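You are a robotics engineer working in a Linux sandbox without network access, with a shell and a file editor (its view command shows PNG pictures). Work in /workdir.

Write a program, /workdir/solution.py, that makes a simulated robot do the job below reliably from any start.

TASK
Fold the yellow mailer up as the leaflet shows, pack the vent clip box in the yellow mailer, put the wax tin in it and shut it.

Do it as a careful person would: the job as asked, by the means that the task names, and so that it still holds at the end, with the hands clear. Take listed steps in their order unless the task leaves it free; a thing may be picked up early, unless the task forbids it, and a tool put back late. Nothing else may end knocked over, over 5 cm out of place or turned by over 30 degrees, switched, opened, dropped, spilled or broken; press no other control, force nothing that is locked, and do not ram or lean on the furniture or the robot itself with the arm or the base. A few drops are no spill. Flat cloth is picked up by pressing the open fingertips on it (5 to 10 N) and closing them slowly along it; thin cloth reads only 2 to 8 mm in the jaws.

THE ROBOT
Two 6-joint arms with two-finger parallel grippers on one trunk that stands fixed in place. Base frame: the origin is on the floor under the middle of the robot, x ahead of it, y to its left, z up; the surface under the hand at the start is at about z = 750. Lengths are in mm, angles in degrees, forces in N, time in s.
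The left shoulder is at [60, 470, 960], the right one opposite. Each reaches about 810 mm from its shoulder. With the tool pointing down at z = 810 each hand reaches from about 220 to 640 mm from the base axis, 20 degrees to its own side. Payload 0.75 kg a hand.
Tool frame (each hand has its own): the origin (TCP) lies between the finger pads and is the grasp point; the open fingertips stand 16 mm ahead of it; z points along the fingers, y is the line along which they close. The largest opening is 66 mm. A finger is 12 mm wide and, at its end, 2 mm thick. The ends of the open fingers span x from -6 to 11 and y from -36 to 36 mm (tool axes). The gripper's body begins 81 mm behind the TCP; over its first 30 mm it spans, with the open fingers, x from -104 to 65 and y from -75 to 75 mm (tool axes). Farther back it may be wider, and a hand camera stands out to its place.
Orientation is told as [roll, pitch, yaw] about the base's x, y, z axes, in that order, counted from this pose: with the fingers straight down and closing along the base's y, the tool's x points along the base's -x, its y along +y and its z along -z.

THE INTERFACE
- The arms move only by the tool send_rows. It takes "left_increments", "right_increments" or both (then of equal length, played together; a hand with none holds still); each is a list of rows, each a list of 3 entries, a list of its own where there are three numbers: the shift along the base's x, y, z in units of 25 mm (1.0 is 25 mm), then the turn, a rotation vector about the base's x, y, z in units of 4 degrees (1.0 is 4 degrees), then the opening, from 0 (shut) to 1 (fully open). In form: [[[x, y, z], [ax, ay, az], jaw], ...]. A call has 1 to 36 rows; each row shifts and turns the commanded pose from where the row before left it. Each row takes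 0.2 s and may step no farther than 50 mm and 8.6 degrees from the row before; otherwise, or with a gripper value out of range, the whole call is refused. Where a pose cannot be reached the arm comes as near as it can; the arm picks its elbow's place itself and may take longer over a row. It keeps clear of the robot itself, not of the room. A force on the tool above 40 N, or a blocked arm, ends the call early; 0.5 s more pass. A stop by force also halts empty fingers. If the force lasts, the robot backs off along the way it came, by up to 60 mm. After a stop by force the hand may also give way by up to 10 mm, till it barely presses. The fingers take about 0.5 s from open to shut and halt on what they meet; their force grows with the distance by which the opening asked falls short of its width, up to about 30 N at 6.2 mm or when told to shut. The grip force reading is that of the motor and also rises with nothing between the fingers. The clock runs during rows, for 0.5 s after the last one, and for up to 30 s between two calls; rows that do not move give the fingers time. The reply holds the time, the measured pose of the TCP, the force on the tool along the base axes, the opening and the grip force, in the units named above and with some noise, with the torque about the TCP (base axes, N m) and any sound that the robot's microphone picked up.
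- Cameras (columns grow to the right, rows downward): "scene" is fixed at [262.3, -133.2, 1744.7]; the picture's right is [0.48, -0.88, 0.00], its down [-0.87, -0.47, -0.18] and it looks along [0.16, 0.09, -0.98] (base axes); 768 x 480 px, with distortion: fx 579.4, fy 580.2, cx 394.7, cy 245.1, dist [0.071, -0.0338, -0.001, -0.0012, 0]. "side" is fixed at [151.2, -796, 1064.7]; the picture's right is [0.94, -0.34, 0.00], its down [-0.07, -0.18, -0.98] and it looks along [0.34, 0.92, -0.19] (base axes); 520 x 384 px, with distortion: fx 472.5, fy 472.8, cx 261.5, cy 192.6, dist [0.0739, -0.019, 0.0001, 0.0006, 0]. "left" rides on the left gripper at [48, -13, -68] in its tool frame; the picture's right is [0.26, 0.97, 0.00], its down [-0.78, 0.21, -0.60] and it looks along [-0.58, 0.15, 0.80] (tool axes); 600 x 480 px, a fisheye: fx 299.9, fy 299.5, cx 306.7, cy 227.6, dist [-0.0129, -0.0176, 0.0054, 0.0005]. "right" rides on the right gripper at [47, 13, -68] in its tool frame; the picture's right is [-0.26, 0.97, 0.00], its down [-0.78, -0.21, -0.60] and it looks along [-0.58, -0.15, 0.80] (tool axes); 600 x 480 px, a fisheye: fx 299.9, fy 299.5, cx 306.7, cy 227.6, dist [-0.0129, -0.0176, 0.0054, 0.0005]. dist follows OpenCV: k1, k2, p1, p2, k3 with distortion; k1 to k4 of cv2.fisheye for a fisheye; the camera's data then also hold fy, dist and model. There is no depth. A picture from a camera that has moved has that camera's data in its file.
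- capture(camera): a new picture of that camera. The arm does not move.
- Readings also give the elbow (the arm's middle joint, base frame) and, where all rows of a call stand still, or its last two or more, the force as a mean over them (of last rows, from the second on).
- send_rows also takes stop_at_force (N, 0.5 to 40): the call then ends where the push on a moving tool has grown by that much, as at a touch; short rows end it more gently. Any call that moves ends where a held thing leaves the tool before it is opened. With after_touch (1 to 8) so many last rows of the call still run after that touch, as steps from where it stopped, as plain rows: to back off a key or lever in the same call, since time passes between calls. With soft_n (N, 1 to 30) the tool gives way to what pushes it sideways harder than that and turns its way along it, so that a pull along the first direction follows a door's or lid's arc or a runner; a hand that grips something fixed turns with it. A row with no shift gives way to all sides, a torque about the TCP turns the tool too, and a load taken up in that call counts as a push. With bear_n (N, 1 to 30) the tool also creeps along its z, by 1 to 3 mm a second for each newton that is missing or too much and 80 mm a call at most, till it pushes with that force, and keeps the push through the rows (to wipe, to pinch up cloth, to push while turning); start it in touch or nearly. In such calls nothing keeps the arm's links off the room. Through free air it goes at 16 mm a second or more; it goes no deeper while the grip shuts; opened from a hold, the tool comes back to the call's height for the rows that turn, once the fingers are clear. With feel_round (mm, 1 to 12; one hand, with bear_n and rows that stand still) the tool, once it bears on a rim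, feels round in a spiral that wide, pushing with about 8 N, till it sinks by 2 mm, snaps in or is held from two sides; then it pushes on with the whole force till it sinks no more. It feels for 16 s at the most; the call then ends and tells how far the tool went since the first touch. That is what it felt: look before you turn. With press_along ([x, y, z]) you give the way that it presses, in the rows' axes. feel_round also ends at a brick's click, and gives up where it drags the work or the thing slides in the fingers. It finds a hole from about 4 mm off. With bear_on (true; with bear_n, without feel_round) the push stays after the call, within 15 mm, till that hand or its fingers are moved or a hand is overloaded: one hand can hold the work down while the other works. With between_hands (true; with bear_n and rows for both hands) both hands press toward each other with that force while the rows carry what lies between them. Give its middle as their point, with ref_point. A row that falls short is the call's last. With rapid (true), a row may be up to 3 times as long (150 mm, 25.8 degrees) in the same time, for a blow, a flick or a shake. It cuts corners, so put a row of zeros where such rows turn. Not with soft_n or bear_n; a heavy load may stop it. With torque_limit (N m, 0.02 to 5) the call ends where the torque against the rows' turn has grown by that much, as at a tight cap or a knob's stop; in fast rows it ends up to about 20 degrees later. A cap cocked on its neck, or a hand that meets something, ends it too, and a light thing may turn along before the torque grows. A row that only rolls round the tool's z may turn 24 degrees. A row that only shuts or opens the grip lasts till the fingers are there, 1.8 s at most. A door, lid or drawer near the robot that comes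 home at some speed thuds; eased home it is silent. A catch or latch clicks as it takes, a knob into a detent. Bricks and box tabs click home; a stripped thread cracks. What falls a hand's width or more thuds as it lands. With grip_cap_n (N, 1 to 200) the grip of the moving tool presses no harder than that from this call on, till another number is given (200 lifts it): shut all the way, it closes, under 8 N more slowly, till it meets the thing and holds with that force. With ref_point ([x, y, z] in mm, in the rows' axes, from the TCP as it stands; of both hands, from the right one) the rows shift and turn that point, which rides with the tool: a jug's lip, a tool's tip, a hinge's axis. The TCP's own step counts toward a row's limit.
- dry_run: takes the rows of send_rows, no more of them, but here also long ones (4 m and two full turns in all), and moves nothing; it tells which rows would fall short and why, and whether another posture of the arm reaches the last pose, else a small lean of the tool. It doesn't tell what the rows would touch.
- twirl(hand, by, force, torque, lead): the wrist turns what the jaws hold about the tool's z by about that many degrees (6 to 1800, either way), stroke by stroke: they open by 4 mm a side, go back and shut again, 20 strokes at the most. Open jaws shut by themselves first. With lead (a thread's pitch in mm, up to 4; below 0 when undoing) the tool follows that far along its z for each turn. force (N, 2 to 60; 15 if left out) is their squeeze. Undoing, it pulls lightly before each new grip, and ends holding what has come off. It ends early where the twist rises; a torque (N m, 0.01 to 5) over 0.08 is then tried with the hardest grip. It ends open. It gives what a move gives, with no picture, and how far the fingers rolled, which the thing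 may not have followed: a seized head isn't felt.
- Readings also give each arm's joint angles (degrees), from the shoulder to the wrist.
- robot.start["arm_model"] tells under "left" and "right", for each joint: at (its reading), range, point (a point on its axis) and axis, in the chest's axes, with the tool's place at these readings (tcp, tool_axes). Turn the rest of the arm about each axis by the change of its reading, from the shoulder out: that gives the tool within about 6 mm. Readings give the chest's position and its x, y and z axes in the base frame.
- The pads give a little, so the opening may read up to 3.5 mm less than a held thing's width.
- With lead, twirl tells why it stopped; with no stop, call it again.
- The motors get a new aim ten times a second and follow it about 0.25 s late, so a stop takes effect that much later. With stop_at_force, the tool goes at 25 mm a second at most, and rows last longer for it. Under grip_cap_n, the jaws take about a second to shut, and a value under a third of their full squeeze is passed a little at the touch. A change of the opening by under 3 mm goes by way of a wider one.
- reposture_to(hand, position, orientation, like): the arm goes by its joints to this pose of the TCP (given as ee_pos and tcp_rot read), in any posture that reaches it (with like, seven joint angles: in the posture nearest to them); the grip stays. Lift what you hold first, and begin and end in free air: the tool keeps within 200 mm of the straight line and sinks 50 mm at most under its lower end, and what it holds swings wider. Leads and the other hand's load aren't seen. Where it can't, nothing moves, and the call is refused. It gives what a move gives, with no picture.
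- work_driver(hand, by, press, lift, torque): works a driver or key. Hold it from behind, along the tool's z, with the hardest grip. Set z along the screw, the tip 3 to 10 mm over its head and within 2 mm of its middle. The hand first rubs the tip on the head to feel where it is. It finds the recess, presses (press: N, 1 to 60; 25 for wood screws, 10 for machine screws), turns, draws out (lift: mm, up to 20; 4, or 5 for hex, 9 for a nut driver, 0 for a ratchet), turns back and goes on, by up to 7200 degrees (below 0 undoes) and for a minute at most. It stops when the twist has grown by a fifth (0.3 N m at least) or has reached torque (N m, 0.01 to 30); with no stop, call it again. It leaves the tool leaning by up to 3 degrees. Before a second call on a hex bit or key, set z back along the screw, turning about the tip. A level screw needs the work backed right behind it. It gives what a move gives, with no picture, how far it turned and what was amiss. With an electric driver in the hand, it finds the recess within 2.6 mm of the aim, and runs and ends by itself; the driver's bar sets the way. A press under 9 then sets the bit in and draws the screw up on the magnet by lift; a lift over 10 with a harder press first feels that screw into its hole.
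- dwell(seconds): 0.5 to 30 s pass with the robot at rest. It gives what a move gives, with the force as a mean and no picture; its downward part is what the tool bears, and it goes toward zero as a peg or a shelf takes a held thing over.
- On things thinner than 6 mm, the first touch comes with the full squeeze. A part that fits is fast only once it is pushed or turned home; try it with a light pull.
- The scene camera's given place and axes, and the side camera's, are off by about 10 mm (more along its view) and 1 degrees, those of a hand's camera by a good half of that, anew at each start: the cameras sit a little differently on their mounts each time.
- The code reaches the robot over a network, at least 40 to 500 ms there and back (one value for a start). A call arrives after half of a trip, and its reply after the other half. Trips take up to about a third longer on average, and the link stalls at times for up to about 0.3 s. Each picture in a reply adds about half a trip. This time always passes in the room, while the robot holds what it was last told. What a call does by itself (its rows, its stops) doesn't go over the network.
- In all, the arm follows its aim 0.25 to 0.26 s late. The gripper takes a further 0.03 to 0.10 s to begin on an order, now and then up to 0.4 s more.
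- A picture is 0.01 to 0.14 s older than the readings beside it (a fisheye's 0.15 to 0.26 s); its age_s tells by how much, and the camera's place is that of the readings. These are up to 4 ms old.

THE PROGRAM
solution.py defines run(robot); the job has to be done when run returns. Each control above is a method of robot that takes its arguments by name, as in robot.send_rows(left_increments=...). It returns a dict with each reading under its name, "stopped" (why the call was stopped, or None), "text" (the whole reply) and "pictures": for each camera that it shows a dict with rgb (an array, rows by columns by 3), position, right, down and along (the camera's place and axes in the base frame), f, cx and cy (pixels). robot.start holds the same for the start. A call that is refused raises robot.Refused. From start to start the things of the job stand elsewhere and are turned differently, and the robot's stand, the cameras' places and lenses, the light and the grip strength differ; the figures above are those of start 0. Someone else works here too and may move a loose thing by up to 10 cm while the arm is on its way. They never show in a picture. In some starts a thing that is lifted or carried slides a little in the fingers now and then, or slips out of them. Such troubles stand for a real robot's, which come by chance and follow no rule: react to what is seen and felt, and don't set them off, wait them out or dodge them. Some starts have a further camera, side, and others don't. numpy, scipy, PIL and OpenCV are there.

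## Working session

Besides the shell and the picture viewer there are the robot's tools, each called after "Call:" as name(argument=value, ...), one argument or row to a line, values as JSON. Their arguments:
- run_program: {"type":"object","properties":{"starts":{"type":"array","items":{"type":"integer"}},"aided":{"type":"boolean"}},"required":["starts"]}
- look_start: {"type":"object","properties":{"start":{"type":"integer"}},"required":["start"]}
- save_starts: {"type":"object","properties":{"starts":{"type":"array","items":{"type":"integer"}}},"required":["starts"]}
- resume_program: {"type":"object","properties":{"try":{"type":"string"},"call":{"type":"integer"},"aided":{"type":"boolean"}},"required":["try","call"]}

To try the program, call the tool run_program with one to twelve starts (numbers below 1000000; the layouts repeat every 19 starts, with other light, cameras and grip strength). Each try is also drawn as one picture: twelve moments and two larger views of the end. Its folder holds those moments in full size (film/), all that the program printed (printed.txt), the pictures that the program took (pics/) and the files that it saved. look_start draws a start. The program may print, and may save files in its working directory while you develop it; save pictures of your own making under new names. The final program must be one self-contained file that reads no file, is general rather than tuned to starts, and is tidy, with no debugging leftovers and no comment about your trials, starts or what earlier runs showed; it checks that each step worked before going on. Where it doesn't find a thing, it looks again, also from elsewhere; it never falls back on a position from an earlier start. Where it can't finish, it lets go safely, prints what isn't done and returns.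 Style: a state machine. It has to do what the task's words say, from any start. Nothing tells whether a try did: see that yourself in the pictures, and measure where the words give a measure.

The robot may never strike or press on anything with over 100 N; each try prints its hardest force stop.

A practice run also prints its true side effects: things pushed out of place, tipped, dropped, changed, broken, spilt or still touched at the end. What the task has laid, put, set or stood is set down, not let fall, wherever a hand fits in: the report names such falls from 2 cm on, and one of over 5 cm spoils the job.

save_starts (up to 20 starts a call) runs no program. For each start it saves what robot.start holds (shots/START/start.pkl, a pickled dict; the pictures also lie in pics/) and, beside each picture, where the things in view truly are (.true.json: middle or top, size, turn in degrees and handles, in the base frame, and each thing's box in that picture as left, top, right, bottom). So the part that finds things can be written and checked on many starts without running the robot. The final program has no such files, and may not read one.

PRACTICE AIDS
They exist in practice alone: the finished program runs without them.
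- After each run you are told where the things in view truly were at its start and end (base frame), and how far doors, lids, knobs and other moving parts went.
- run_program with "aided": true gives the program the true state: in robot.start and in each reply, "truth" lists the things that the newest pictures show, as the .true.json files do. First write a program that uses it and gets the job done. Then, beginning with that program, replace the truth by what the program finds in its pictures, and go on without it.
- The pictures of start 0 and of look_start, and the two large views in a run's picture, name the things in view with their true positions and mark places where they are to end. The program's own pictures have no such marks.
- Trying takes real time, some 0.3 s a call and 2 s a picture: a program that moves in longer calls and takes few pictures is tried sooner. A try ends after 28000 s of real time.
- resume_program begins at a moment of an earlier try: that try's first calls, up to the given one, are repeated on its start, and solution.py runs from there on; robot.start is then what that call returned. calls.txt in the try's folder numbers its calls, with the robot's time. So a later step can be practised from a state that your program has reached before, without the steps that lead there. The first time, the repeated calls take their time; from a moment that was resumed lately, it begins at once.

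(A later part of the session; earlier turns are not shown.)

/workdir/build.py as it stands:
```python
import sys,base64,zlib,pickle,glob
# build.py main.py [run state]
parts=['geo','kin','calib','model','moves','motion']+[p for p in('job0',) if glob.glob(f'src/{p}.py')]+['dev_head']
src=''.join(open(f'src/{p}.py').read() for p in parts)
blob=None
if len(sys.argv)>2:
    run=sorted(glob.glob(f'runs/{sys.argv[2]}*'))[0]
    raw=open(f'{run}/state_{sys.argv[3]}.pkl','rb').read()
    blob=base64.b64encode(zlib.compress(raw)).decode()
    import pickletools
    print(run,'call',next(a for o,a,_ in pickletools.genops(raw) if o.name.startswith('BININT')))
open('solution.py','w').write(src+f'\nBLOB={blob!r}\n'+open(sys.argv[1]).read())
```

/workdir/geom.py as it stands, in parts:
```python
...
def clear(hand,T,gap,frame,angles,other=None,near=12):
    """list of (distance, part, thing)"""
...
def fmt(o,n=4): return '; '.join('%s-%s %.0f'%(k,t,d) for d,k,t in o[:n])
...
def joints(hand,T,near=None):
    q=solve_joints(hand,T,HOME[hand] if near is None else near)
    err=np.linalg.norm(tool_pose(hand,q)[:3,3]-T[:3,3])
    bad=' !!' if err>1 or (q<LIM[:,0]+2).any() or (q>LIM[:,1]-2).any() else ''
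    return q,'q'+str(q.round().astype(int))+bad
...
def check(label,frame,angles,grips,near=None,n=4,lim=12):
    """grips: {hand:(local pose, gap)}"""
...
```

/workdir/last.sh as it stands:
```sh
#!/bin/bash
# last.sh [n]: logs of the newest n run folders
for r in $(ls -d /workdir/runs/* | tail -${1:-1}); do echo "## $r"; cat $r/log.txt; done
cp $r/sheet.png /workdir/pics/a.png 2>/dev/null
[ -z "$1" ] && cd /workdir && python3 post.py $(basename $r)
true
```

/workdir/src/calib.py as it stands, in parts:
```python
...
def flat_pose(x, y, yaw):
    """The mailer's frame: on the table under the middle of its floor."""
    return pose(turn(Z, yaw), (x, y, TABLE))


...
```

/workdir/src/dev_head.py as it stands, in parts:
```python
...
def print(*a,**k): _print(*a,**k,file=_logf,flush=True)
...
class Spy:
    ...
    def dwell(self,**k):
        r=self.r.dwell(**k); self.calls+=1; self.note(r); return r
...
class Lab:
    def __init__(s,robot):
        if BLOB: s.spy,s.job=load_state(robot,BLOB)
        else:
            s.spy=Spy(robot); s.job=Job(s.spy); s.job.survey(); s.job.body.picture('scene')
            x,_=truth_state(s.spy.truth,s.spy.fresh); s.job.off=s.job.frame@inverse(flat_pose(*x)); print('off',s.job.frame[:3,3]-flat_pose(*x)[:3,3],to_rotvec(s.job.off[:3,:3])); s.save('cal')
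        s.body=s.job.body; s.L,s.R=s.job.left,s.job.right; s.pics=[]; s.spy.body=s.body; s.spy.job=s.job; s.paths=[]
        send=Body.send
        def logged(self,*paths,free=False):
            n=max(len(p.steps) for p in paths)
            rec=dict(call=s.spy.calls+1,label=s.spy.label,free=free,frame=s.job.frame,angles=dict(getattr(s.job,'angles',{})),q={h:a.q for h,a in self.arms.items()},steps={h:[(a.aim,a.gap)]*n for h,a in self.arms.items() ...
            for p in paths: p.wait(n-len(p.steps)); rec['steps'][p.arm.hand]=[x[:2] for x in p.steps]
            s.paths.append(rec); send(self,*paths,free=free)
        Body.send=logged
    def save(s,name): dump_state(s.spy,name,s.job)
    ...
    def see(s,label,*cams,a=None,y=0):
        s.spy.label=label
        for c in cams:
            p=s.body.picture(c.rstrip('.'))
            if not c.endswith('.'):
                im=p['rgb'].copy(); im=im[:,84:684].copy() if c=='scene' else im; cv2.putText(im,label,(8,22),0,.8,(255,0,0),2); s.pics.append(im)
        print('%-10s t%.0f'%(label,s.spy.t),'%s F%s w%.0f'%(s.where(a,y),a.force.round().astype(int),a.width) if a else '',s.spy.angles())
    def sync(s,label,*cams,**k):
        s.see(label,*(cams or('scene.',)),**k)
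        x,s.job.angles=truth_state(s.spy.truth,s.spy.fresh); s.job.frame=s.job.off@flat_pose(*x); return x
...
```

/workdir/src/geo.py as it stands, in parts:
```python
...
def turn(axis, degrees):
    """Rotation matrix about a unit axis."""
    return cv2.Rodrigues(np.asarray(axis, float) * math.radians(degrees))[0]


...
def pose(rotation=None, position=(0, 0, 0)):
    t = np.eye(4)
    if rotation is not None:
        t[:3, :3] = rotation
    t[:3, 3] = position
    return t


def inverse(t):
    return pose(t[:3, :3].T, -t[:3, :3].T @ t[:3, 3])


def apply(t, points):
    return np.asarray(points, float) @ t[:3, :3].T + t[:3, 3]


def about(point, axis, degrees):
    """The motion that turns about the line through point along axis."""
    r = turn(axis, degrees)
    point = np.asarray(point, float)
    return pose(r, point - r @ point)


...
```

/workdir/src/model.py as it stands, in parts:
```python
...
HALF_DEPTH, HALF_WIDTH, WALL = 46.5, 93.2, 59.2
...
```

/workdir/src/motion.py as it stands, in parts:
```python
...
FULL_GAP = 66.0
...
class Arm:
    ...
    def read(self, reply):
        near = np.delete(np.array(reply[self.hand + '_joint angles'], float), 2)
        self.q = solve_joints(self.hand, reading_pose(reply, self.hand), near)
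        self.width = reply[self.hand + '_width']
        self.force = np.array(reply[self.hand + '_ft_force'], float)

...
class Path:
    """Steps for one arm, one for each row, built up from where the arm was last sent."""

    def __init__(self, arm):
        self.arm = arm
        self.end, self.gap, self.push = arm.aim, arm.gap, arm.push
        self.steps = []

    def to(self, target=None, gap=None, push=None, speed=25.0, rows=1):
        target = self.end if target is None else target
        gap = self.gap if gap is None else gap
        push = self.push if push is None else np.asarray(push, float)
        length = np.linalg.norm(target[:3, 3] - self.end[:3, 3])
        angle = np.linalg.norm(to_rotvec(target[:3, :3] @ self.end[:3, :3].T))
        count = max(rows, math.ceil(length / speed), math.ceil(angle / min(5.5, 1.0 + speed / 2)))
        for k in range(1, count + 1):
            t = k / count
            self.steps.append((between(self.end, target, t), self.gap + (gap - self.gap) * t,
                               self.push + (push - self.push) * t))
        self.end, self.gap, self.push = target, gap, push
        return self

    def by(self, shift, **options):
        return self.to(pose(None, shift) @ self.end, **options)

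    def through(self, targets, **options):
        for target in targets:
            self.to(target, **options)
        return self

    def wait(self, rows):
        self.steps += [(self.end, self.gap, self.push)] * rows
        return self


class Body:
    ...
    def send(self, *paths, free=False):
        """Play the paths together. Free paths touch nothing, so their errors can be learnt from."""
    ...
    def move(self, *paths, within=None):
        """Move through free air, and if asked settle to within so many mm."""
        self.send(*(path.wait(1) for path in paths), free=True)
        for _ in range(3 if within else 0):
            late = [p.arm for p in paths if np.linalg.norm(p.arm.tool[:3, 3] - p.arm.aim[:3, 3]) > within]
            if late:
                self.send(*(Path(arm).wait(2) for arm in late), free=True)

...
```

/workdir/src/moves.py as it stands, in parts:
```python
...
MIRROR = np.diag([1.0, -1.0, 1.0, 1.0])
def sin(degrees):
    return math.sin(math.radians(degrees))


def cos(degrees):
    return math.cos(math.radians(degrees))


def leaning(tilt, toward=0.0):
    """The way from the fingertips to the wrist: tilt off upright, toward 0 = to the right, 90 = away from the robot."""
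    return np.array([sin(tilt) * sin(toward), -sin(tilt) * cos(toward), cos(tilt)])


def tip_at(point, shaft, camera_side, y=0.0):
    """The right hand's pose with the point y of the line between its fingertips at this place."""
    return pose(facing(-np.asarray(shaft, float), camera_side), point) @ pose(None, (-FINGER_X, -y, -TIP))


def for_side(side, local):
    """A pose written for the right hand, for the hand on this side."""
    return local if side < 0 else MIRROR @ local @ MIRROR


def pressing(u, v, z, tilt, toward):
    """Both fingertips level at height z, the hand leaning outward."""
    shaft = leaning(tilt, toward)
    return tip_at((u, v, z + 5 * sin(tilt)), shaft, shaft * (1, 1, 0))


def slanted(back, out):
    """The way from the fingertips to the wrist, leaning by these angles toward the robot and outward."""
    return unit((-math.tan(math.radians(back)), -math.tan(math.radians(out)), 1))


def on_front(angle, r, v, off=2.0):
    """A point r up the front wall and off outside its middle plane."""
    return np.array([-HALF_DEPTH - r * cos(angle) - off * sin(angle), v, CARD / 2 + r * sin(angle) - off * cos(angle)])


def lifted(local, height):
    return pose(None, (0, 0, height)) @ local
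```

View /workdir/pics/a.png

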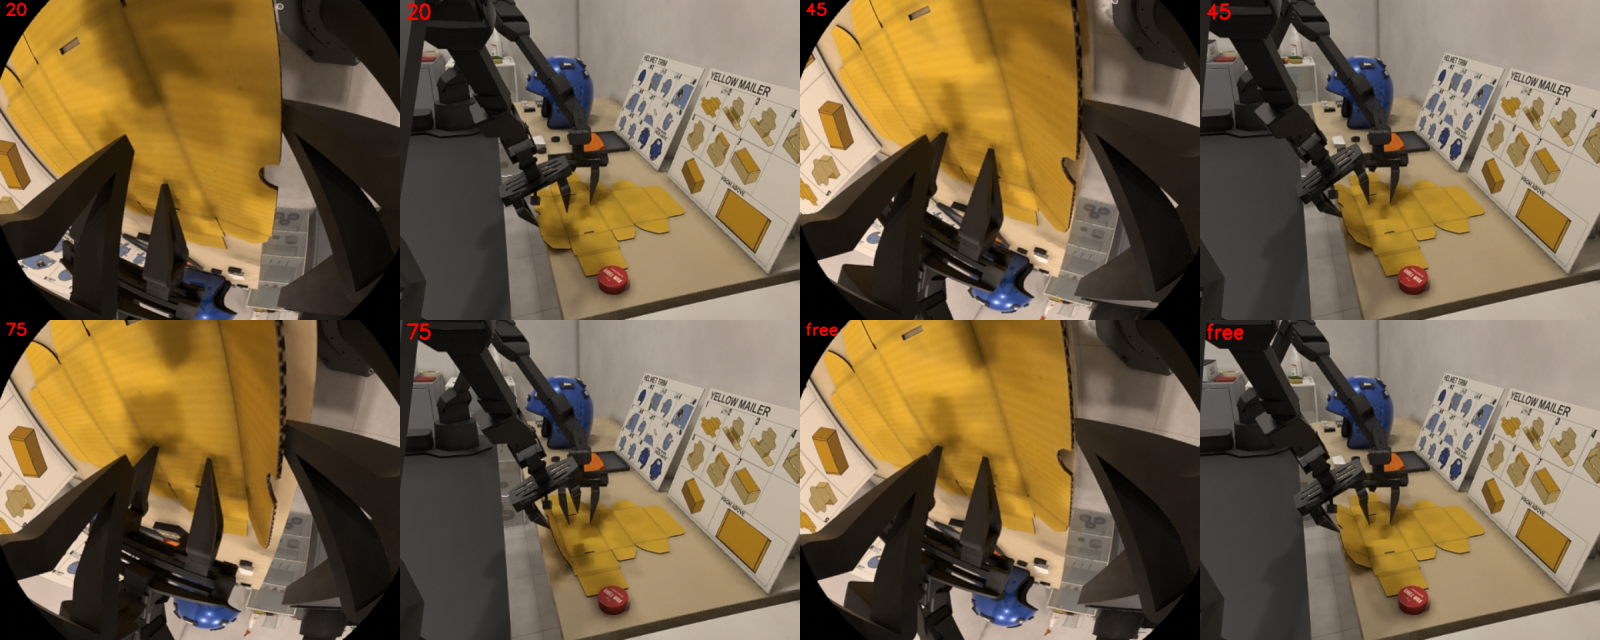

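```bash
cd /workdir; cat > exp14.py <<'E'
def lifter(p,back,out): return tip_at(p,slanted(back,out),-Y,33)
def main(lab,body,L,R):
    job=lab.job; F=job.frame; V=-35
    H=for_side(1,pressing(80,-30,2,35,30))
    body.move(Path(L).by((0,0,25),push=(0,0,0),speed=8).to(F@lifted(H,25),gap=30).to(F@lifted(H,10)),Path(R).to(F@lifter((-106,V,14),22,12),speed=10),within=1.5)
    body.send(Path(L).to(F@H,push=(0,0,-16),speed=5).wait(1),Path(R).to(F@lifter((-90,V,12),25,12),speed=5))
    lab.see('under','right','side',a=R,y=33)
    def path(bs):
        p=Path(R)
        for b in bs:
            t=min(1,b/30); q=apply(about((46.5,0,0),Y,b),np.array((-86,V,16))*(1-t)+t*np.array((-71,V,33)))
            p.to(F@lifter(q,30-b/4,12+b/8),push=F[:3,:3]@np.array((sin(b+20),0,cos(b+20)))*(1+b/35),speed=8)
        return p
    body.send(path(range(0,36,5))); lab.see('35','right','side',a=R,y=33)
    body.send(path(range(40,71,5))); lab.see('70','right','side','left',a=R,y=33)
    lab.spy.dwell(seconds=6)
    body.send(path(range(60,15,-10)).to(F@lifter((-120,V,70),25,15),push=(0,0,0),speed=10)); lab.see('free','side',a=R,y=33)
    body.move(Path(L).by((0,0,30),push=(0,0,0),speed=5))
    lab.sync('off','side','right','left','scene'); print(lab.spy.truth['yellow mailer']); lab.save('b2')
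E
python3 build.py exp14.py 022 b1
```

```text
runs/022_start14 call 70
```

Call:
resume_program(
  try="022_start14",
  call=70,
  aided=true,
)

```text
start 14: the program ran to its end; ended at 157 s after 21 calls; force stops 0; side effects: none; picture: runs/023_start14/film.png
truly, at the start (base frame, mm): yellow mailer middle [370.0, 50.0, 751.0], turned -90.0 degrees; vent clip box middle [470.0, 282.0, 758.0], turned 16.0 degrees; yellow mailer inside top [374.0, 50.0, 753.0], turned -90.0 degrees; wax tin middle [354.0, -222.0, 758.0], turned -72.0 degrees; yellow mailer left inner wall middle [370.0, 238.0, 751.0], turned to -0.0 degrees (shut 90.0, open 0.0); yellow mailer left wall top middle [370.0, 206.0, 751.0], turned to -0.0 degrees (shut 90.0, open 0.0); yellow mailer left outer wall middle [370.0, 173.0, 751.0], turned to -0.0 degrees (shut 90.0, open 0.0); yellow mailer left front ear middle [296.0, 160.0, 751.0], turned to -0.0 degrees (shut 90.0, open 0.0); yellow mailer left back ear middle [445.0, 160.0, 751.0], turned to 0.0 degrees (shut 90.0, open 0.0); yellow mailer right front ear middle [296.0, -60.0, 751.0], turned to -0.0 degrees (shut 90.0, open 0.0); yellow mailer right outer wall middle [370.0, -73.0, 751.0], turned to -0.0 degrees (shut 90.0, open 0.0); yellow mailer right wall top middle [370.0, -106.0, 751.0], turned to -0.0 degrees (shut 90.0, open 0.0); pivot cap middle [315.0, 415.0, 756.0], turned -90.0 degrees; yellow mailer right inner wall middle [370.0, -138.0, 751.0], turned to -0.0 degrees (shut 90.0, open 0.0); yellow mailer front wall middle [294.0, 50.0, 751.0], turned to 0.0 degrees (shut 90.0, open 0.0); yellow mailer left lid wing middle [520.0, 153.0, 751.0], turned to 0.0 degrees (shut 90.0, open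 0.0)
truly, at the end (base frame, mm): yellow mailer middle [355.0, 5.0, 777.0], turned -90.0 degrees; vent clip box middle [470.0, 282.0, 758.0], turned 16.0 degrees; yellow mailer inside top [359.0, 5.0, 776.0], turned -90.0 degrees; wax tin middle [353.0, -244.0, 758.0], turned -64.0 degrees; yellow mailer back wall middle [424.0, 6.0, 752.0], turned to 31.7 degrees (shut 90.0, open 0.0); yellow mailer front wall middle [299.0, 5.0, 825.0], turned to 23.0 degrees (shut 90.0, open 0.0); yellow mailer lid middle [498.0, 6.0, 752.0], turned to 0.5 degrees (shut 90.0, open 0.0); yellow mailer left back ear middle [421.0, 116.0, 752.0], turned to 0.3 degrees (shut 90.0, open 0.0); yellow mailer right front ear middle [300.0, -105.0, 824.0], turned to 0.0 degrees (shut 90.0, open 0.0); yellow mailer left lid wing middle [497.0, 110.0, 752.0], turned to 0.5 degrees (shut 90.0, open 0.0); yellow mailer left outer wall middle [354.0, 128.0, 777.0], turned to 1.0 degrees (shut 90.0, open 0.0); yellow mailer left wall top middle [354.0, 161.0, 778.0], turned to 0.2 degrees (shut 90.0, open 0.0); yellow mailer tuck flap middle [569.0, 7.0, 752.0], turned to 0.0 degrees (shut 90.0, open 0.0); yellow mailer right back ear middle [423.0, -104.0, 752.0], turned to 0.2 degrees (shut 90.0, open 0.0); yellow mailer right outer wall middle [356.0, -118.0, 777.0], turned to 0.9 degrees (shut 90.0, open 0.0); yellow mailer left front ear middle [299.0, 115.0, 824.0], turned to 0.1 degrees (shut 90.0, open 0.0)
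truly, parts that move: yellow mailer left inner wall turns from 90 (shut) to 0 (open) degrees: -0 at the start, -0 to -0 on the way, -0 at the end; yellow mailer left wall top turns from 90 (shut) to 0 (open) degrees: -0 at the start, -0 to 0.2 on the way, 0.2 at the end; yellow mailer left outer wall turns from 90 (shut) to 0 (open) degrees: -0 at the start, -0 to 1.4 on the way, 1 at the end; yellow mailer left front ear turns from 90 (shut) to 0 (open) degrees: -0 at the start, -0 to 0.1 on the way, 0.1 at the end; yellow mailer left back ear turns from 90 (shut) to 0 (open) degrees: 0 at the start, 0 to 0.3 on the way, 0.3 at the end; yellow mailer right front ear turns from 90 (shut) to 0 (open) degrees: -0 at the start, -0 to -0 on the way, 0 at the end; yellow mailer right outer wall turns from 90 (shut) to 0 (open) degrees: -0 at the start, -0 to 0.9 on the way, 0.9 at the end; yellow mailer right wall top turns from 90 (shut) to 0 (open) degrees: -0 at the start, -0.1 to -0 on the way, -0 at the end
```

```bash
cd /workdir; ./last.sh
```

```text
## /workdir/runs/023_start14
under      t128 [-94.6 -32.5  12.1] F[-2 -7  2] w66 M[349.7   1.8   0.5] t0 F 28
35         t133 [-39.6 -29.1  94. ] F[-4 -2 -5] w66 M[358.9   1.9   0.6] t33 F 49 B 33
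70         t138 [ 36.8 -30.5 124.6] F[-9 -7  1] w66 M[385.7   2.2   0.4] t74 F 46 B 74
free       t152 [-122.6  -31.3   70.9] F[ 4  8 -4] w66 M[359.4   1.5   0.8] t32 F 23 B 32
off        t155  M[355.8   5.5   0.4] t32 F 23 B 32
{'name': 'yellow mailer', 'centre': [355.0, 5.0, 777.0], 'size': [186.0, 93.0, 3.0], 'yaw': -90.0, 'tilt': 32, 'foot_top_z': [751.0, 803.0]}
== state b2 call 91
  ~71  r: rail-stand -2@2/10  
  ~72  r: rail-stand -2@0/2  
  ~73  r: rail-stand -2@0/2  
  ~74  r: rail-stand -0@0/4  
  ~77 under r: rail-stand 2@0/16  
```

View /workdir/pics/a.png

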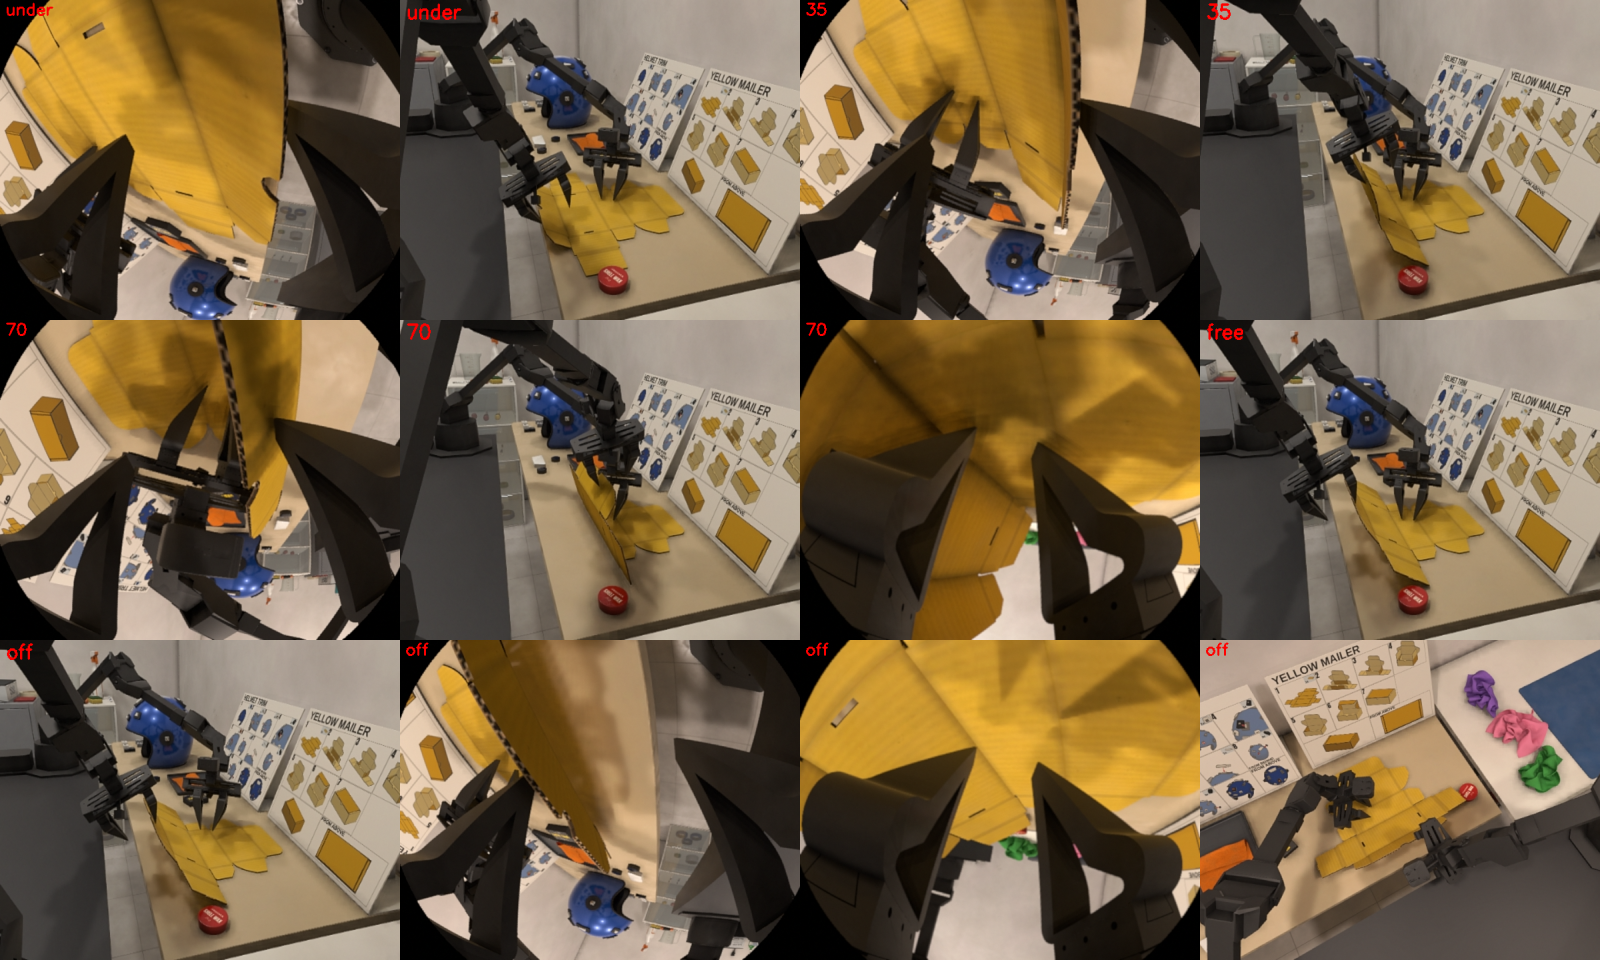

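```bash
cd /workdir; cat >> src/moves.py <<'E'


def on_back(angle, r, v, off=2.0):
    return on_front(angle, r, v, off) * (-1, 1, 1)


def poking(point, tilt, toward, roll=0.0, y=0.0):
    """The fingertips at this point, the hand leaning outward with its camera underneath, then rolled."""
    shaft = leaning(tilt, toward)
    return tip_at(point, shaft, turn(shaft, roll) @ leaning(90, toward), y)
E
cat > d4.py <<'E'
exec(open('geom.py').read())
F=flat_pose(345,0,0)
for th,r in((45,62),(45,85),(60,70)):
  res=[]
  ang={'front':25,'back':th}
  for tilt in(50,60,68,75):
    for tow in(20,35,50):
      for roll in(-40,0,40):
        T=F@poking(on_back(th,r,-74,5),tilt,tow,roll)
        q,txt=joints('right',T,np.array([30,50,80,60,60,-90.]))
        if '!!' in txt: continue
        o=clear('right',T,0,F,ang,None,20)
        fin=min([x for x in o if x[1][0]=='f' and x[2]!='table'],default=(20,'','')); bod=min([x for x in o if x[1][0]!='f' or x[2]=='table'],default=(20,'',''))
        res.append((min(fin[0]+6,bod[0]-3),tilt,tow,roll,txt,fmt([fin,bod])))
  for x in sorted(res)[::-1][:4]: print(th,r,*x[1:])
E
python3 d4.py
```

```text
45 62 68 20 -40 q[ 25  55  79  77  71 -91] f+-right wing[112 -93] -5; rail-right wing[ 172 -132] 14
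45 62 60 20 -40 q[ 27  51  80  70  66 -85] f-b-right wing[ 175 -124] -5; rail-right wing[ 172 -132] 12
45 62 60 35 -40 q[ 27  60  62  60  81 -81] f+-right wing[121 -96] -6; d405-tuck[242 -75] 5
45 62 75 20 -40 q[ 24  58  78  82  76 -95] f+-right wing[116 -99] -6; rail-table 7
45 85 60 20 -40 q[ 26  52  76  68  68 -81] f+-right wing[135 -86] -4; - 20
45 85 50 35 -40 q[ 28  57  58  51  79 -73] f--right wing[186 -91] -4; d405-tuck[247 -69] 13
45 85 68 20 -40 q[ 24  55  75  75  73 -87] f+-right wing[135 -92] -5; - 20
45 85 60 35 -40 q[ 26  61  55  59  84 -77] f+-right wing[143 -96] -6; cube-right wing[ 160 -132] 18
60 70 75 35 -40 q[ 25  64  61  72  90 -86] f+b-right wing[ 169 -130] -0; - 20
60 70 75 35 40 q[  25   63   63   72   89 -167] f+-right wing[ 127 -114] -2; - 20
60 70 50 20 -40 q[ 30  45  82  60  61 -76] f+-lid[132 -80] -4; d405-tuck[242 -75] 12
60 70 60 50 40 q[  28   67   44   54   97 -159] f--right wing[184 -95] -3; rail-tuck[238 -76] 4
```

```bash
cd /workdir; cat > d5.py <<'E'
exec(open('geom.py').read())
F=flat_pose(345,0,0); ims=[]; N={}
def lifter(p,back,out): return tip_at(p,slanted(back,out),-Y,33)
V=-40
for u,tilt,tow,gap in((24,36,10,24),(24,36,18,16)):
  H=for_side(1,pressing(u,-32,2,tilt,tow))
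  for t in (90,140):
    ims.append(check('B3 %d'%t,F,{'front':t,'back':47},{'left':(H,gap),'right':(lifter(on_front(t,48,V),20,18),66)},N,n=5,lim=15))
for u,tilt,tow,gap in((85,35,30,20),(86,38,45,20)):
  H1=for_side(1,pressing(u,-35,2,tilt,tow))
  for b in (74,88):
    Fb=F@about((46.5,0,0),Y,b); p=apply(about((46.5,0,0),Y,b),on_front(48,42,V))
    ims.append(check('B2 %d'%b,Fb,{'front':48,'back':b},{'left':(inverse(Fb)@F@H1,gap),'right':(inverse(Fb)@F@lifter(p,30-b/4,22),66)},N,n=5,lim=15))
H=for_side(1,pressing(0,-150,2,15,0))
for th,r,v,tilt,tow,roll in((45,80,-74,62,25,-40),(70,70,-70,55,35,-35),(95,55,-60,45,40,-25),(120,52,-55,35,35,-10),(140,52,-55,30,30,0)):
    ims.append(check('B4 %d'%th,F,{'front':84,'back':th},{'right':(poking(on_back(th,r,v,3),tilt,tow,roll),0),'left':(H,62)},N,n=3))
E
python3 d5.py
```

```text
B3 90     l q[ 44  42  93  55  37 -99] | f--floor[12 39] -1; f+-floor[38 33] -1; rail-left wing[141  90] -0; f+-table 2; f--table 2
B3 90     r q[ 62  27 103 -20  27 -15] | f+-front[-93 -44] -0
B3 140    l q[ 44  42  93  55  37 -99] | f--front[-105   80] -3; f--floor[12 39] -1; f+-floor[38 33] -1; rail-left wing[141  90] -0; f+-table 2
B3 140    r q[ 58  32  98 -16  26 -22] | f+-front[-95 -42] -0
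B3 90     l q[  43   44   89   51   43 -103] | rail-lid[148  78] -4; rail-left wing[152  82] -1; f+-floor[34 33] -1; f--floor[18 39] -1; f+-table 2
B3 90     r q[ 62  27 103 -20  27 -15] | f+-front[-93 -44] -0
B3 140    l q[  43   44   89   51   43 -103] | rail-lid[148  78] -4; rail-left wing[152  82] -1; f+-floor[34 33] -1; f--floor[18 39] -1; d405-other d405 2
B3 140    r q[ 58  32  98 -16  26 -22] | f+-front[-95 -42] -0
B2 74     l q[  38   55   64   40   62 -102] | f--back[76 44] -0; f+-back[94 34] 0; d405-front[-105   30] 1; rail-left front ear[-82 114] 2; f+-table 2
B2 74     r q[ 48  29  83   9  45 -49] | f+-front[-87 -44] -1
B2 88     l q[  38   55   64   40   62 -102] | rail-left front ear[-62 106] -12; d405-front[-105   41] -9; rail-front[-79  90] -6; rail-left outer[-48 111] -4; mount-front[-105   66] -2
B2 88     r q[ 44  35  73  13  52 -54] | f+-front[-87 -44] -1
B2 74     l q[  37   64   47   38   78 -110] | f+-back[94 30] 0; f--back[78 46] 0; f+-table 2; f--table 2; f+-lid[106  29] 4
B2 74     r q[ 48  29  83   9  45 -49] | f+-front[-87 -44] -1
B2 88     l q[  37   64   47   38   78 -110] | d405-front[-105   51] -9; f+-back[94 30] 0; f--back[78 46] 0; rail-left front ear[-80 126] 1; f+-table 2
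B2 88     r q[ 44  35  73  13  52 -54] | f+-front[-87 -44] -1
B4 45     r q[ 26  55  71  67  74 -82] | f+-right wing[129 -84] -4; f+-lid[130 -82] -3; f--right wing[ 179 -104] -2
B4 45     l q[ 43  29 111  21  31 -64] | f+-left top[ 32 154] -1; f--left top[-32 154] -1; f+-left outer[ 30 152] -0
B4 70     r q[ 29  52  70  57  77 -84] | f+-right wing[ 173 -104] -9; f+b-right wing[ 173 -127] -9; f+-lid[145 -82] -4
B4 70     l q[ 43  29 111  21  31 -64] | f+-left top[ 32 154] -1; f--left top[-32 154] -1; f+-left outer[ 30 152] -0
B4 95     r q[ 35  48  73  48  72 -91] | f+-lid[106 -56] 0; f+-back[106 -56] 0; f--back[102 -58] 0
B4 95     l q[ 43  29 111  21  31 -64] | f+-left top[ 32 154] -1; f--left top[-32 154] -1; f+-left outer[ 30 152] -0
B4 120    r q[ 40  42  82  41  60 -98] | f+-back[ 98 -56] 0; f--back[ 94 -60] 0; f+-lid[106 -51] 1
B4 120    l q[ 43  29 111  21  31 -64] | f+-left top[ 32 154] -1; f--left top[-32 154] -1; f+-left outer[ 30 152] -0
B4 140    r q[  43   39   88   38   52 -100] | f+-back[ 96 -60] 0; f--back[ 96 -58] 0; f+-lid[106 -51] 2
B4 140    l q[ 43  29 111  21  31 -64] | f+-left top[ 32 154] -1; f--left top[-32 154] -1; f+-left outer[ 30 152] -0
```

```bash
cd /workdir; python3 - <<'E'
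s=open('src/motion.py').read()
s=s.replace('''    """Steps for one arm, one for each row, built up from where the arm was last sent."""

    def __init__(self, arm):
        self.arm = arm
        self.end, self.gap, self.push = arm.aim, arm.gap, arm.push
        self.steps = []

    def to(self, target=None, gap=None, push=None, speed=25.0, rows=1):
        target = self.end if target is None else target
        gap = self.gap if gap is None else gap
        push = self.push if push is None else np.asarray(push, float)
''','''    """Steps for one arm, one for each row, built up from where the arm was last sent.

    With a frame, poses and pushes are given in it, written for the right hand and mirrored for the left.
    """

    def __init__(self, arm, frame=None):
        self.arm = arm
        self.flip = MIRROR if frame is not None and arm.side > 0 else np.eye(4)
        self.frame = np.eye(4) if frame is None else frame @ self.flip
        self.end, self.gap, self.push = arm.aim, arm.gap, arm.push
        self.steps = []

    @property
    def here(self):
        return inverse(self.frame) @ self.end @ self.flip

    def to(self, target=None, gap=None, push=None, speed=25.0, rows=1):
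        target = self.end if target is None else self.frame @ target @ self.flip
        gap = self.gap if gap is None else gap
        push = self.push if push is None else self.frame[:3, :3] @ np.asarray(push, float)
''')
s=s.replace("return self.to(pose(None, shift) @ self.end, **options)","return self.to(pose(None, shift) @ self.here, **options)")
open('src/motion.py','w').write(s)
s=open('src/moves.py').read()
s+='''

def hooking(point, back, out):
    """The near finger's tip at this point, the open hand closing along the mailer's depth."""
    return tip_at(point, slanted(back, out), -Y, FULL_GAP / 2)


def backed(local, distance):
    """A tool pose drawn back along its fingers."""
    return local @ pose(None, (0, 0, -distance))
'''
open('src/moves.py','w').write(s)
E
cat > src/fold.py <<'E'


NO_PUSH = (0, 0, 0)


def crease_force(angle, rest, length, r):
    """The force (N) that holds a crease of this length at this angle, r mm from it."""
    return min(angle - rest, 0.5 * angle) * length * 0.022 / r


class Folding(Job):
    def path(self, arm):
        return Path(arm, self.frame)

    def press(self, arm, local, force):
        self.body.send(self.path(arm).to(local, push=(0, 0, -force), speed=5).wait(1))

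    def raise_front(self):
        body, L, R, path = self.body, self.left, self.right, self.path
        v, hold = -35, pressing(12, -25, 2, 36, 10)
        body.move(path(L).to(lifted(hold, 60), gap=50).to(lifted(hold, 12)),
                  path(R).to(hooking((-109, v, 70), 12, 8), gap=FULL_GAP).to(hooking((-109, v, 20), 12, 8)), within=1.5)
        self.press(L, hold, 14)
        body.move(path(R).to(hooking((-109, v, 3), 12, 8), speed=6).to(hooking((-107, v, -8), 13, 8), speed=4))
        lift = path(R).to(hooking((-100, v, -7), 15, 8), speed=2).wait(1)
        lift.to(hooking((-97, v, 2), 17, 8), speed=3).to(hooking((-93, v, 12), 20, 10), speed=3)
        for angle, back, out in ((30, 25, 12), (45, 30, 14), (60, 28, 15), (80, 24, 15)):
            lift.to(hooking(on_front(angle, 47, v), back, out), speed=5,
                    push=crease_force(angle, 0, 180, 55) * np.array((sin(angle), 0, cos(angle))))
        body.send(lift.wait(2))
        self.see('front up', 'right', a=R, y=33)
        body.move(path(R).to(hooking((-100, v, 30), 25, 15), push=NO_PUSH, speed=8))

    def crease_back(self):
        body, L, R, path = self.body, self.left, self.right, self.path
        v, hold = -40, pressing(85, -35, 2, 38, 40)
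        body.move(path(L).by((0, 0, 25), push=NO_PUSH, speed=8).to(lifted(hold, 25), gap=20).to(lifted(hold, 10)),
                  path(R).to(hooking((-100, v, 18), 22, 12), speed=10), within=1.5)
        self.press(L, hold, 16)

        def tilting(angle):
            share = min(1, angle / 30)
            point = np.array((-86, v, 18)) * (1 - share) + share * np.array((-71, v, 33))
            return hooking(apply(about((HALF_DEPTH, 0, 0), Y, angle), point), 30 - angle / 4, 12 + angle / 8)

        lift = path(R)
        for angle in range(0, 76, 5):
            lift.to(tilting(angle), push=np.array((sin(angle + 20), 0, cos(angle + 20))) * (1 + angle / 40), speed=8)
        body.send(lift.wait(25))
        self.see('tilted', 'right', 'side', a=R, y=33)
        body.send(path(R).through([tilting(angle) for angle in (65, 55, 45)], push=NO_PUSH, speed=10).by((-15, 0, 45)))
        body.move(path(R).to(hooking((-60, -90, 170), 15, 15)), path(L).by((0, 0, 30), push=NO_PUSH, speed=6))

    def lay_floor(self, tilt):
        body, L, path = self.body, self.left, self.path
        hold = pressing(0, -146, 2, 15, 0)

        def riding(angle):
            return pose(None, (76 - 76 * cos(angle), 0, 76 * sin(angle))) @ hold

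        body.move(path(L).by((30, -60, 60)).to(lifted(riding(tilt), 60), gap=62).to(riding(tilt + 10)))
        body.send(path(L).through([riding(angle) for angle in np.linspace(tilt + 5, 5, 8)], speed=8))
        self.press(L, hold, 20)

    def overfold_front(self):
        body, R, path = self.body, self.right, self.path
        v = 30
        body.move(path(R).to(hooking((-108, v, 80), 20, 10)).to(hooking((-105, v, 18), 20, 10), speed=12))
        push = path(R)
        for angle, r, back in ((30, 48, 25), (45, 46, 30), (60, 47, 28), (80, 50, 24), (100, 50, 20), (120, 50, 18), (130, 50, 18), (140, 50, 18)):
            push.to(hooking(on_front(angle, r, v), back, 10), speed=6,
                    push=crease_force(angle, 30, 180, 52) * np.array((sin(angle), 0, cos(angle))))
            if angle in(60,100): body.send(push); self.see('f%d'%angle,'right','side',a=R,y=33); push=path(R)
        body.send(push.wait(2))
        self.see('f140', 'right', 'side', a=R, y=33)
        self.body.robot.dwell(seconds=7)
        body.move(path(R).through([hooking(on_front(angle, 50, v), 18, 10) for angle in (120, 100, 80, 70)], push=NO_PUSH, speed=12).by((0, 0, 50)))

    def overfold_back(self):
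        body, R, path = self.body, self.right, self.path
        entry = poking(on_back(42, 80, -74, 9), 62, 25, -40)
        body.move(path(R).to(lifted(pose(None, (-40, -110, 0)) @ entry, 110), gap=0).to(pose(None, (0, -75, 10)) @ entry), within=2)
        body.send(path(R).to(entry, speed=8))
        self.see('entry', 'right', 'side', a=R)
        push = path(R)
        for angle, r, v, tilt, toward, roll in ((55, 76, -72, 60, 32, -38), (70, 70, -70, 57, 42, -35), (85, 62, -65, 50, 42, -30), (100, 55, -60, 45, 40, -25),
                                                (120, 52, -55, 35, 35, -10), (130, 52, -55, 32, 32, -5), (140, 52, -55, 30, 30, 0)):
            push.to(poking(on_back(angle, r, v, 3), tilt, toward, roll), speed=6,
                    push=crease_force(angle, 40, 180, r) * np.array((-sin(angle), 0, cos(angle))))
            if angle in(70,100): body.send(push); self.see('b%d'%angle,'right','side',a=R); push=path(R)
        body.send(push.wait(2))
        self.see('b140', 'right', 'side', a=R)
        self.body.robot.dwell(seconds=7)
        back = path(R)
        for angle, tilt, toward in ((120, 35, 35), (100, 45, 40), (85, 50, 42), (72, 55, 42)):
            back.to(poking(on_back(angle, 52, -60, 3), tilt, toward, -20), push=NO_PUSH, speed=12)
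        body.move(back.by((10, -100, 20)))
E
sed -i "s/('job0',)/('job0','fold')/" build.py
python3 - <<'E'
s=open('/workdir/src/dev_head.py').read()
s=s.replace("s.paths=[]\n","s.paths=[]\n        s.job.__class__=Folding; Folding.see=staticmethod(s.see)\n")
open('/workdir/src/dev_head.py','w').write(s)
E
cat > exp15.py <<'E'
def main(lab,body,L,R):
    job=lab.job; lab.sync('start')
    body.move(*(Path(a).by((0,0,60)) for a in(L,R)))
    job.raise_front(); lab.sync('b1','right.'); 
    job.crease_back(); lab.see('b2','side'); lab.save('b2')
    job.lay_floor(42); lab.sync('laid','side'); lab.save('laid')
    job.overfold_front(); lab.sync('b3','side'); lab.save('b3')
    job.overfold_back(); lab.sync('b4','side','scene'); lab.save('b4')
E
python3 build.py exp15.py 017 placed
```

```text
runs/017_start14 call 48
```

Call:
resume_program(
  try="017_start14",
  call=48,
  aided=true,
)

```text
start 14: the program ran to its end; ended at 215 s after 58 calls; force stops 0; side effects: mailer left side is still touched; picture: runs/024_start14/film.png
truly, at the start (base frame, mm): yellow mailer middle [370.0, 50.0, 751.0], turned -90.0 degrees; vent clip box middle [470.0, 282.0, 758.0], turned 16.0 degrees; yellow mailer inside top [374.0, 50.0, 753.0], turned -90.0 degrees; wax tin middle [354.0, -222.0, 758.0], turned -72.0 degrees; yellow mailer left inner wall middle [370.0, 238.0, 751.0], turned to -0.0 degrees (shut 90.0, open 0.0); yellow mailer left wall top middle [370.0, 206.0, 751.0], turned to -0.0 degrees (shut 90.0, open 0.0); yellow mailer left outer wall middle [370.0, 173.0, 751.0], turned to -0.0 degrees (shut 90.0, open 0.0); yellow mailer left front ear middle [296.0, 160.0, 751.0], turned to -0.0 degrees (shut 90.0, open 0.0); yellow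 mailer left back ear middle [445.0, 160.0, 751.0], turned to 0.0 degrees (shut 90.0, open 0.0); yellow mailer right front ear middle [296.0, -60.0, 751.0], turned to -0.0 degrees (shut 90.0, open 0.0); yellow mailer right outer wall middle [370.0, -73.0, 751.0], turned to -0.0 degrees (shut 90.0, open 0.0); yellow mailer right wall top middle [370.0, -106.0, 751.0], turned to -0.0 degrees (shut 90.0, open 0.0); pivot cap middle [315.0, 415.0, 756.0], turned -90.0 degrees; yellow mailer right inner wall middle [370.0, -138.0, 751.0], turned to -0.0 degrees (shut 90.0, open 0.0); yellow mailer front wall middle [294.0, 50.0, 751.0], turned to 0.0 degrees (shut 90.0, open 0.0); yellow mailer left lid wing middle [520.0, 153.0, 751.0], turned to 0.0 degrees (shut 90.0, open 0.0)
truly, at the end (base frame, mm): yellow mailer middle [343.0, 6.0, 752.0], turned -91.0 degrees; vent clip box middle [470.0, 282.0, 758.0], turned 16.0 degrees; yellow mailer inside top [347.0, 6.0, 753.0], turned -91.0 degrees; wax tin middle [352.0, -244.0, 758.0], turned -63.0 degrees; yellow mailer left wall top middle [346.0, 162.0, 751.0], turned to 2.7 degrees (shut 90.0, open 0.0); yellow mailer left outer wall middle [345.0, 129.0, 751.0], turned to -0.2 degrees (shut 90.0, open 0.0); yellow mailer left inner wall middle [347.0, 193.0, 753.0], turned to -0.0 degrees (shut 90.0, open 0.0); yellow mailer left front ear middle [294.0, 117.0, 779.0], turned to -1.2 degrees (shut 90.0, open 0.0); yellow mailer left back ear middle [407.0, 114.0, 775.0], turned to 0.1 degrees (shut 90.0, open 0.0); yellow mailer right lid wing middle [463.0, -81.0, 825.0], turned to -83.5 degrees (shut 90.0, open 0.0); yellow mailer right back ear middle [403.0, -106.0, 775.0], turned to 0.2 degrees (shut 90.0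, open 0.0); yellow mailer left lid wing middle [449.0, 107.0, 837.0], turned to 0.5 degrees (shut 90.0, open 0.0); yellow mailer right wall top middle [340.0, -150.0, 752.0], turned to 0.1 degrees (shut 90.0, open 0.0); yellow mailer right inner wall middle [339.0, -182.0, 752.0], turned to 0.1 degrees (shut 90.0, open 0.0); yellow mailer right outer wall middle [340.0, -117.0, 752.0], turned to -0.1 degrees (shut 90.0, open 0.0); yellow mailer front wall middle [292.0, 7.0, 780.0], turned to 80.7 degrees (shut 90.0, open 0.0)
truly, parts that move: yellow mailer left inner wall turns from 90 (shut) to 0 (open) degrees: -0 at the start, -0 to -0 on the way, -0 at the end; yellow mailer left wall top turns from 90 (shut) to 0 (open) degrees: -0 at the start, -0 to 2.9 on the way, 2.7 at the end; yellow mailer left outer wall turns from 90 (shut) to 0 (open) degrees: -0 at the start, -0.2 to 3.1 on the way, -0.2 at the end; yellow mailer left front ear turns from 90 (shut) to 0 (open) degrees: -0 at the start, -3 to 0.1 on the way, -1.2 at the end; yellow mailer left back ear turns from 90 (shut) to 0 (open) degrees: 0 at the start, -2 to 0.4 on the way, 0.1 at the end; yellow mailer right front ear turns from 90 (shut) to 0 (open) degrees: -0 at the start, -2.7 to -0 on the way, -1.2 at the end; yellow mailer right outer wall turns from 90 (shut) to 0 (open) degrees: -0 at the start, -0.1 to 0.3 on the way, -0.1 at the end; yellow mailer right wall top turns from 90 (shut) to 0 (open) degrees: -0 at the start, -0.1 to 0.1 on the way, 0.1 at the end
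```

```bash
cd /workdir; ./last.sh
```

```text
## /workdir/runs/024_start14
start      t0  M[348.7   2.6   0.2] t0 
front up   t110 [-63.1 -31.8  46.4] F[-8 -8  0] w66 M[351.3   1.1   0.6] t0 F 68
b1         t113  M[351.4   1.    0.7] t0 F 34
tilted     t134 [ 51.1 -39.9 124.9] F[-6 -6  2] w66 M[388.2   3.1   0.5] t78 F 54 B 78
b2         t140  M[361.6   6.3   0.5] t41 F 34 B 40
== state b2 call 69
laid       t149  M[346.    6.4   0.4] t0 F 34 B 39 LT 2
== state laid call 73
f60        t156 [-73.5  30.7  40.3] F[-2  2 -8] w66 M[346.3   6.3   0.4] t1 F 56 B 39 LT 2
f100       t160 [-42.9  31.3  49.2] F[-10 -12   0] w66 M[347.6   6.3   1. ] t2 F 95 B 39 LFE -3 LO 2 LT 3
f140       t164 [-13.6  31.4  34.7] F[-12 -14   8] w66 M[348.2   5.7   1.1] t0 F 136 B 39 LFE -2 LT 3 RFE -2
b3         t176  M[348.5   5.8   0.9] t0 F 81 B 39 LT 3
== state b3 call 86
entry      t188 [119.9 -85.   46.3] F[-11  -8   4] w0 M[348.7   6.9   1.2] t3 F? 81 B 54 LO 3 LT 3 RW -80
b70        t192 [ 82.2 -79.9  66.8] F[-9 -8  4] w0 M[348.5   6.7   1. ] t3 F? 81 B 79 LBE -2 LO 3 LT 3 RW -90
b100       t196 [ 50.3 -71.   57.7] F[15  3 -2] w0 M[347.6   5.6   0.6] t0 F? 81 B 96 LT 3 RW -140
b140       t200 [ 41.6 -72.2  52.9] F[16  0 11] w0 M[343.6   5.7  -0.9] t0 F? 81 B 104 LID -12 LT 3 RW -140
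b4         t213  M[343.4   5.6  -1.1] t0 F 81 B? 104 LID? -12 LT 3 RW -84
== state b4 call 106
  ~55 start r: f+-front 2@2/7; rail-stand 3@4/7; f--front 5@4/7  
  ~56 start r: rail-stand 3@0/28  
  ~60 b1 r: rail-stand 2@0/12  
  ~61 b1 r: rail-stand 4@0/2  
  ~63 b1 r: rail-stand 3@0/57  
  ~74 laid r: rail-stand 3@12/14  
  ~75 laid r: rail-stand 3@0/9  
  ~81 f100 r: d405-other d405 -8@6/10; d405-other mount -6@6/10; mount-other d405 4@6/10  
  ~85 f140 r: d405-other d405 -6@0/10; d405-other mount -4@0/10  
  ~104 b140 r: rail-tuck -8@10/17; rail-right wing -8@10/17; f-b-right wing -3@10/17  
```

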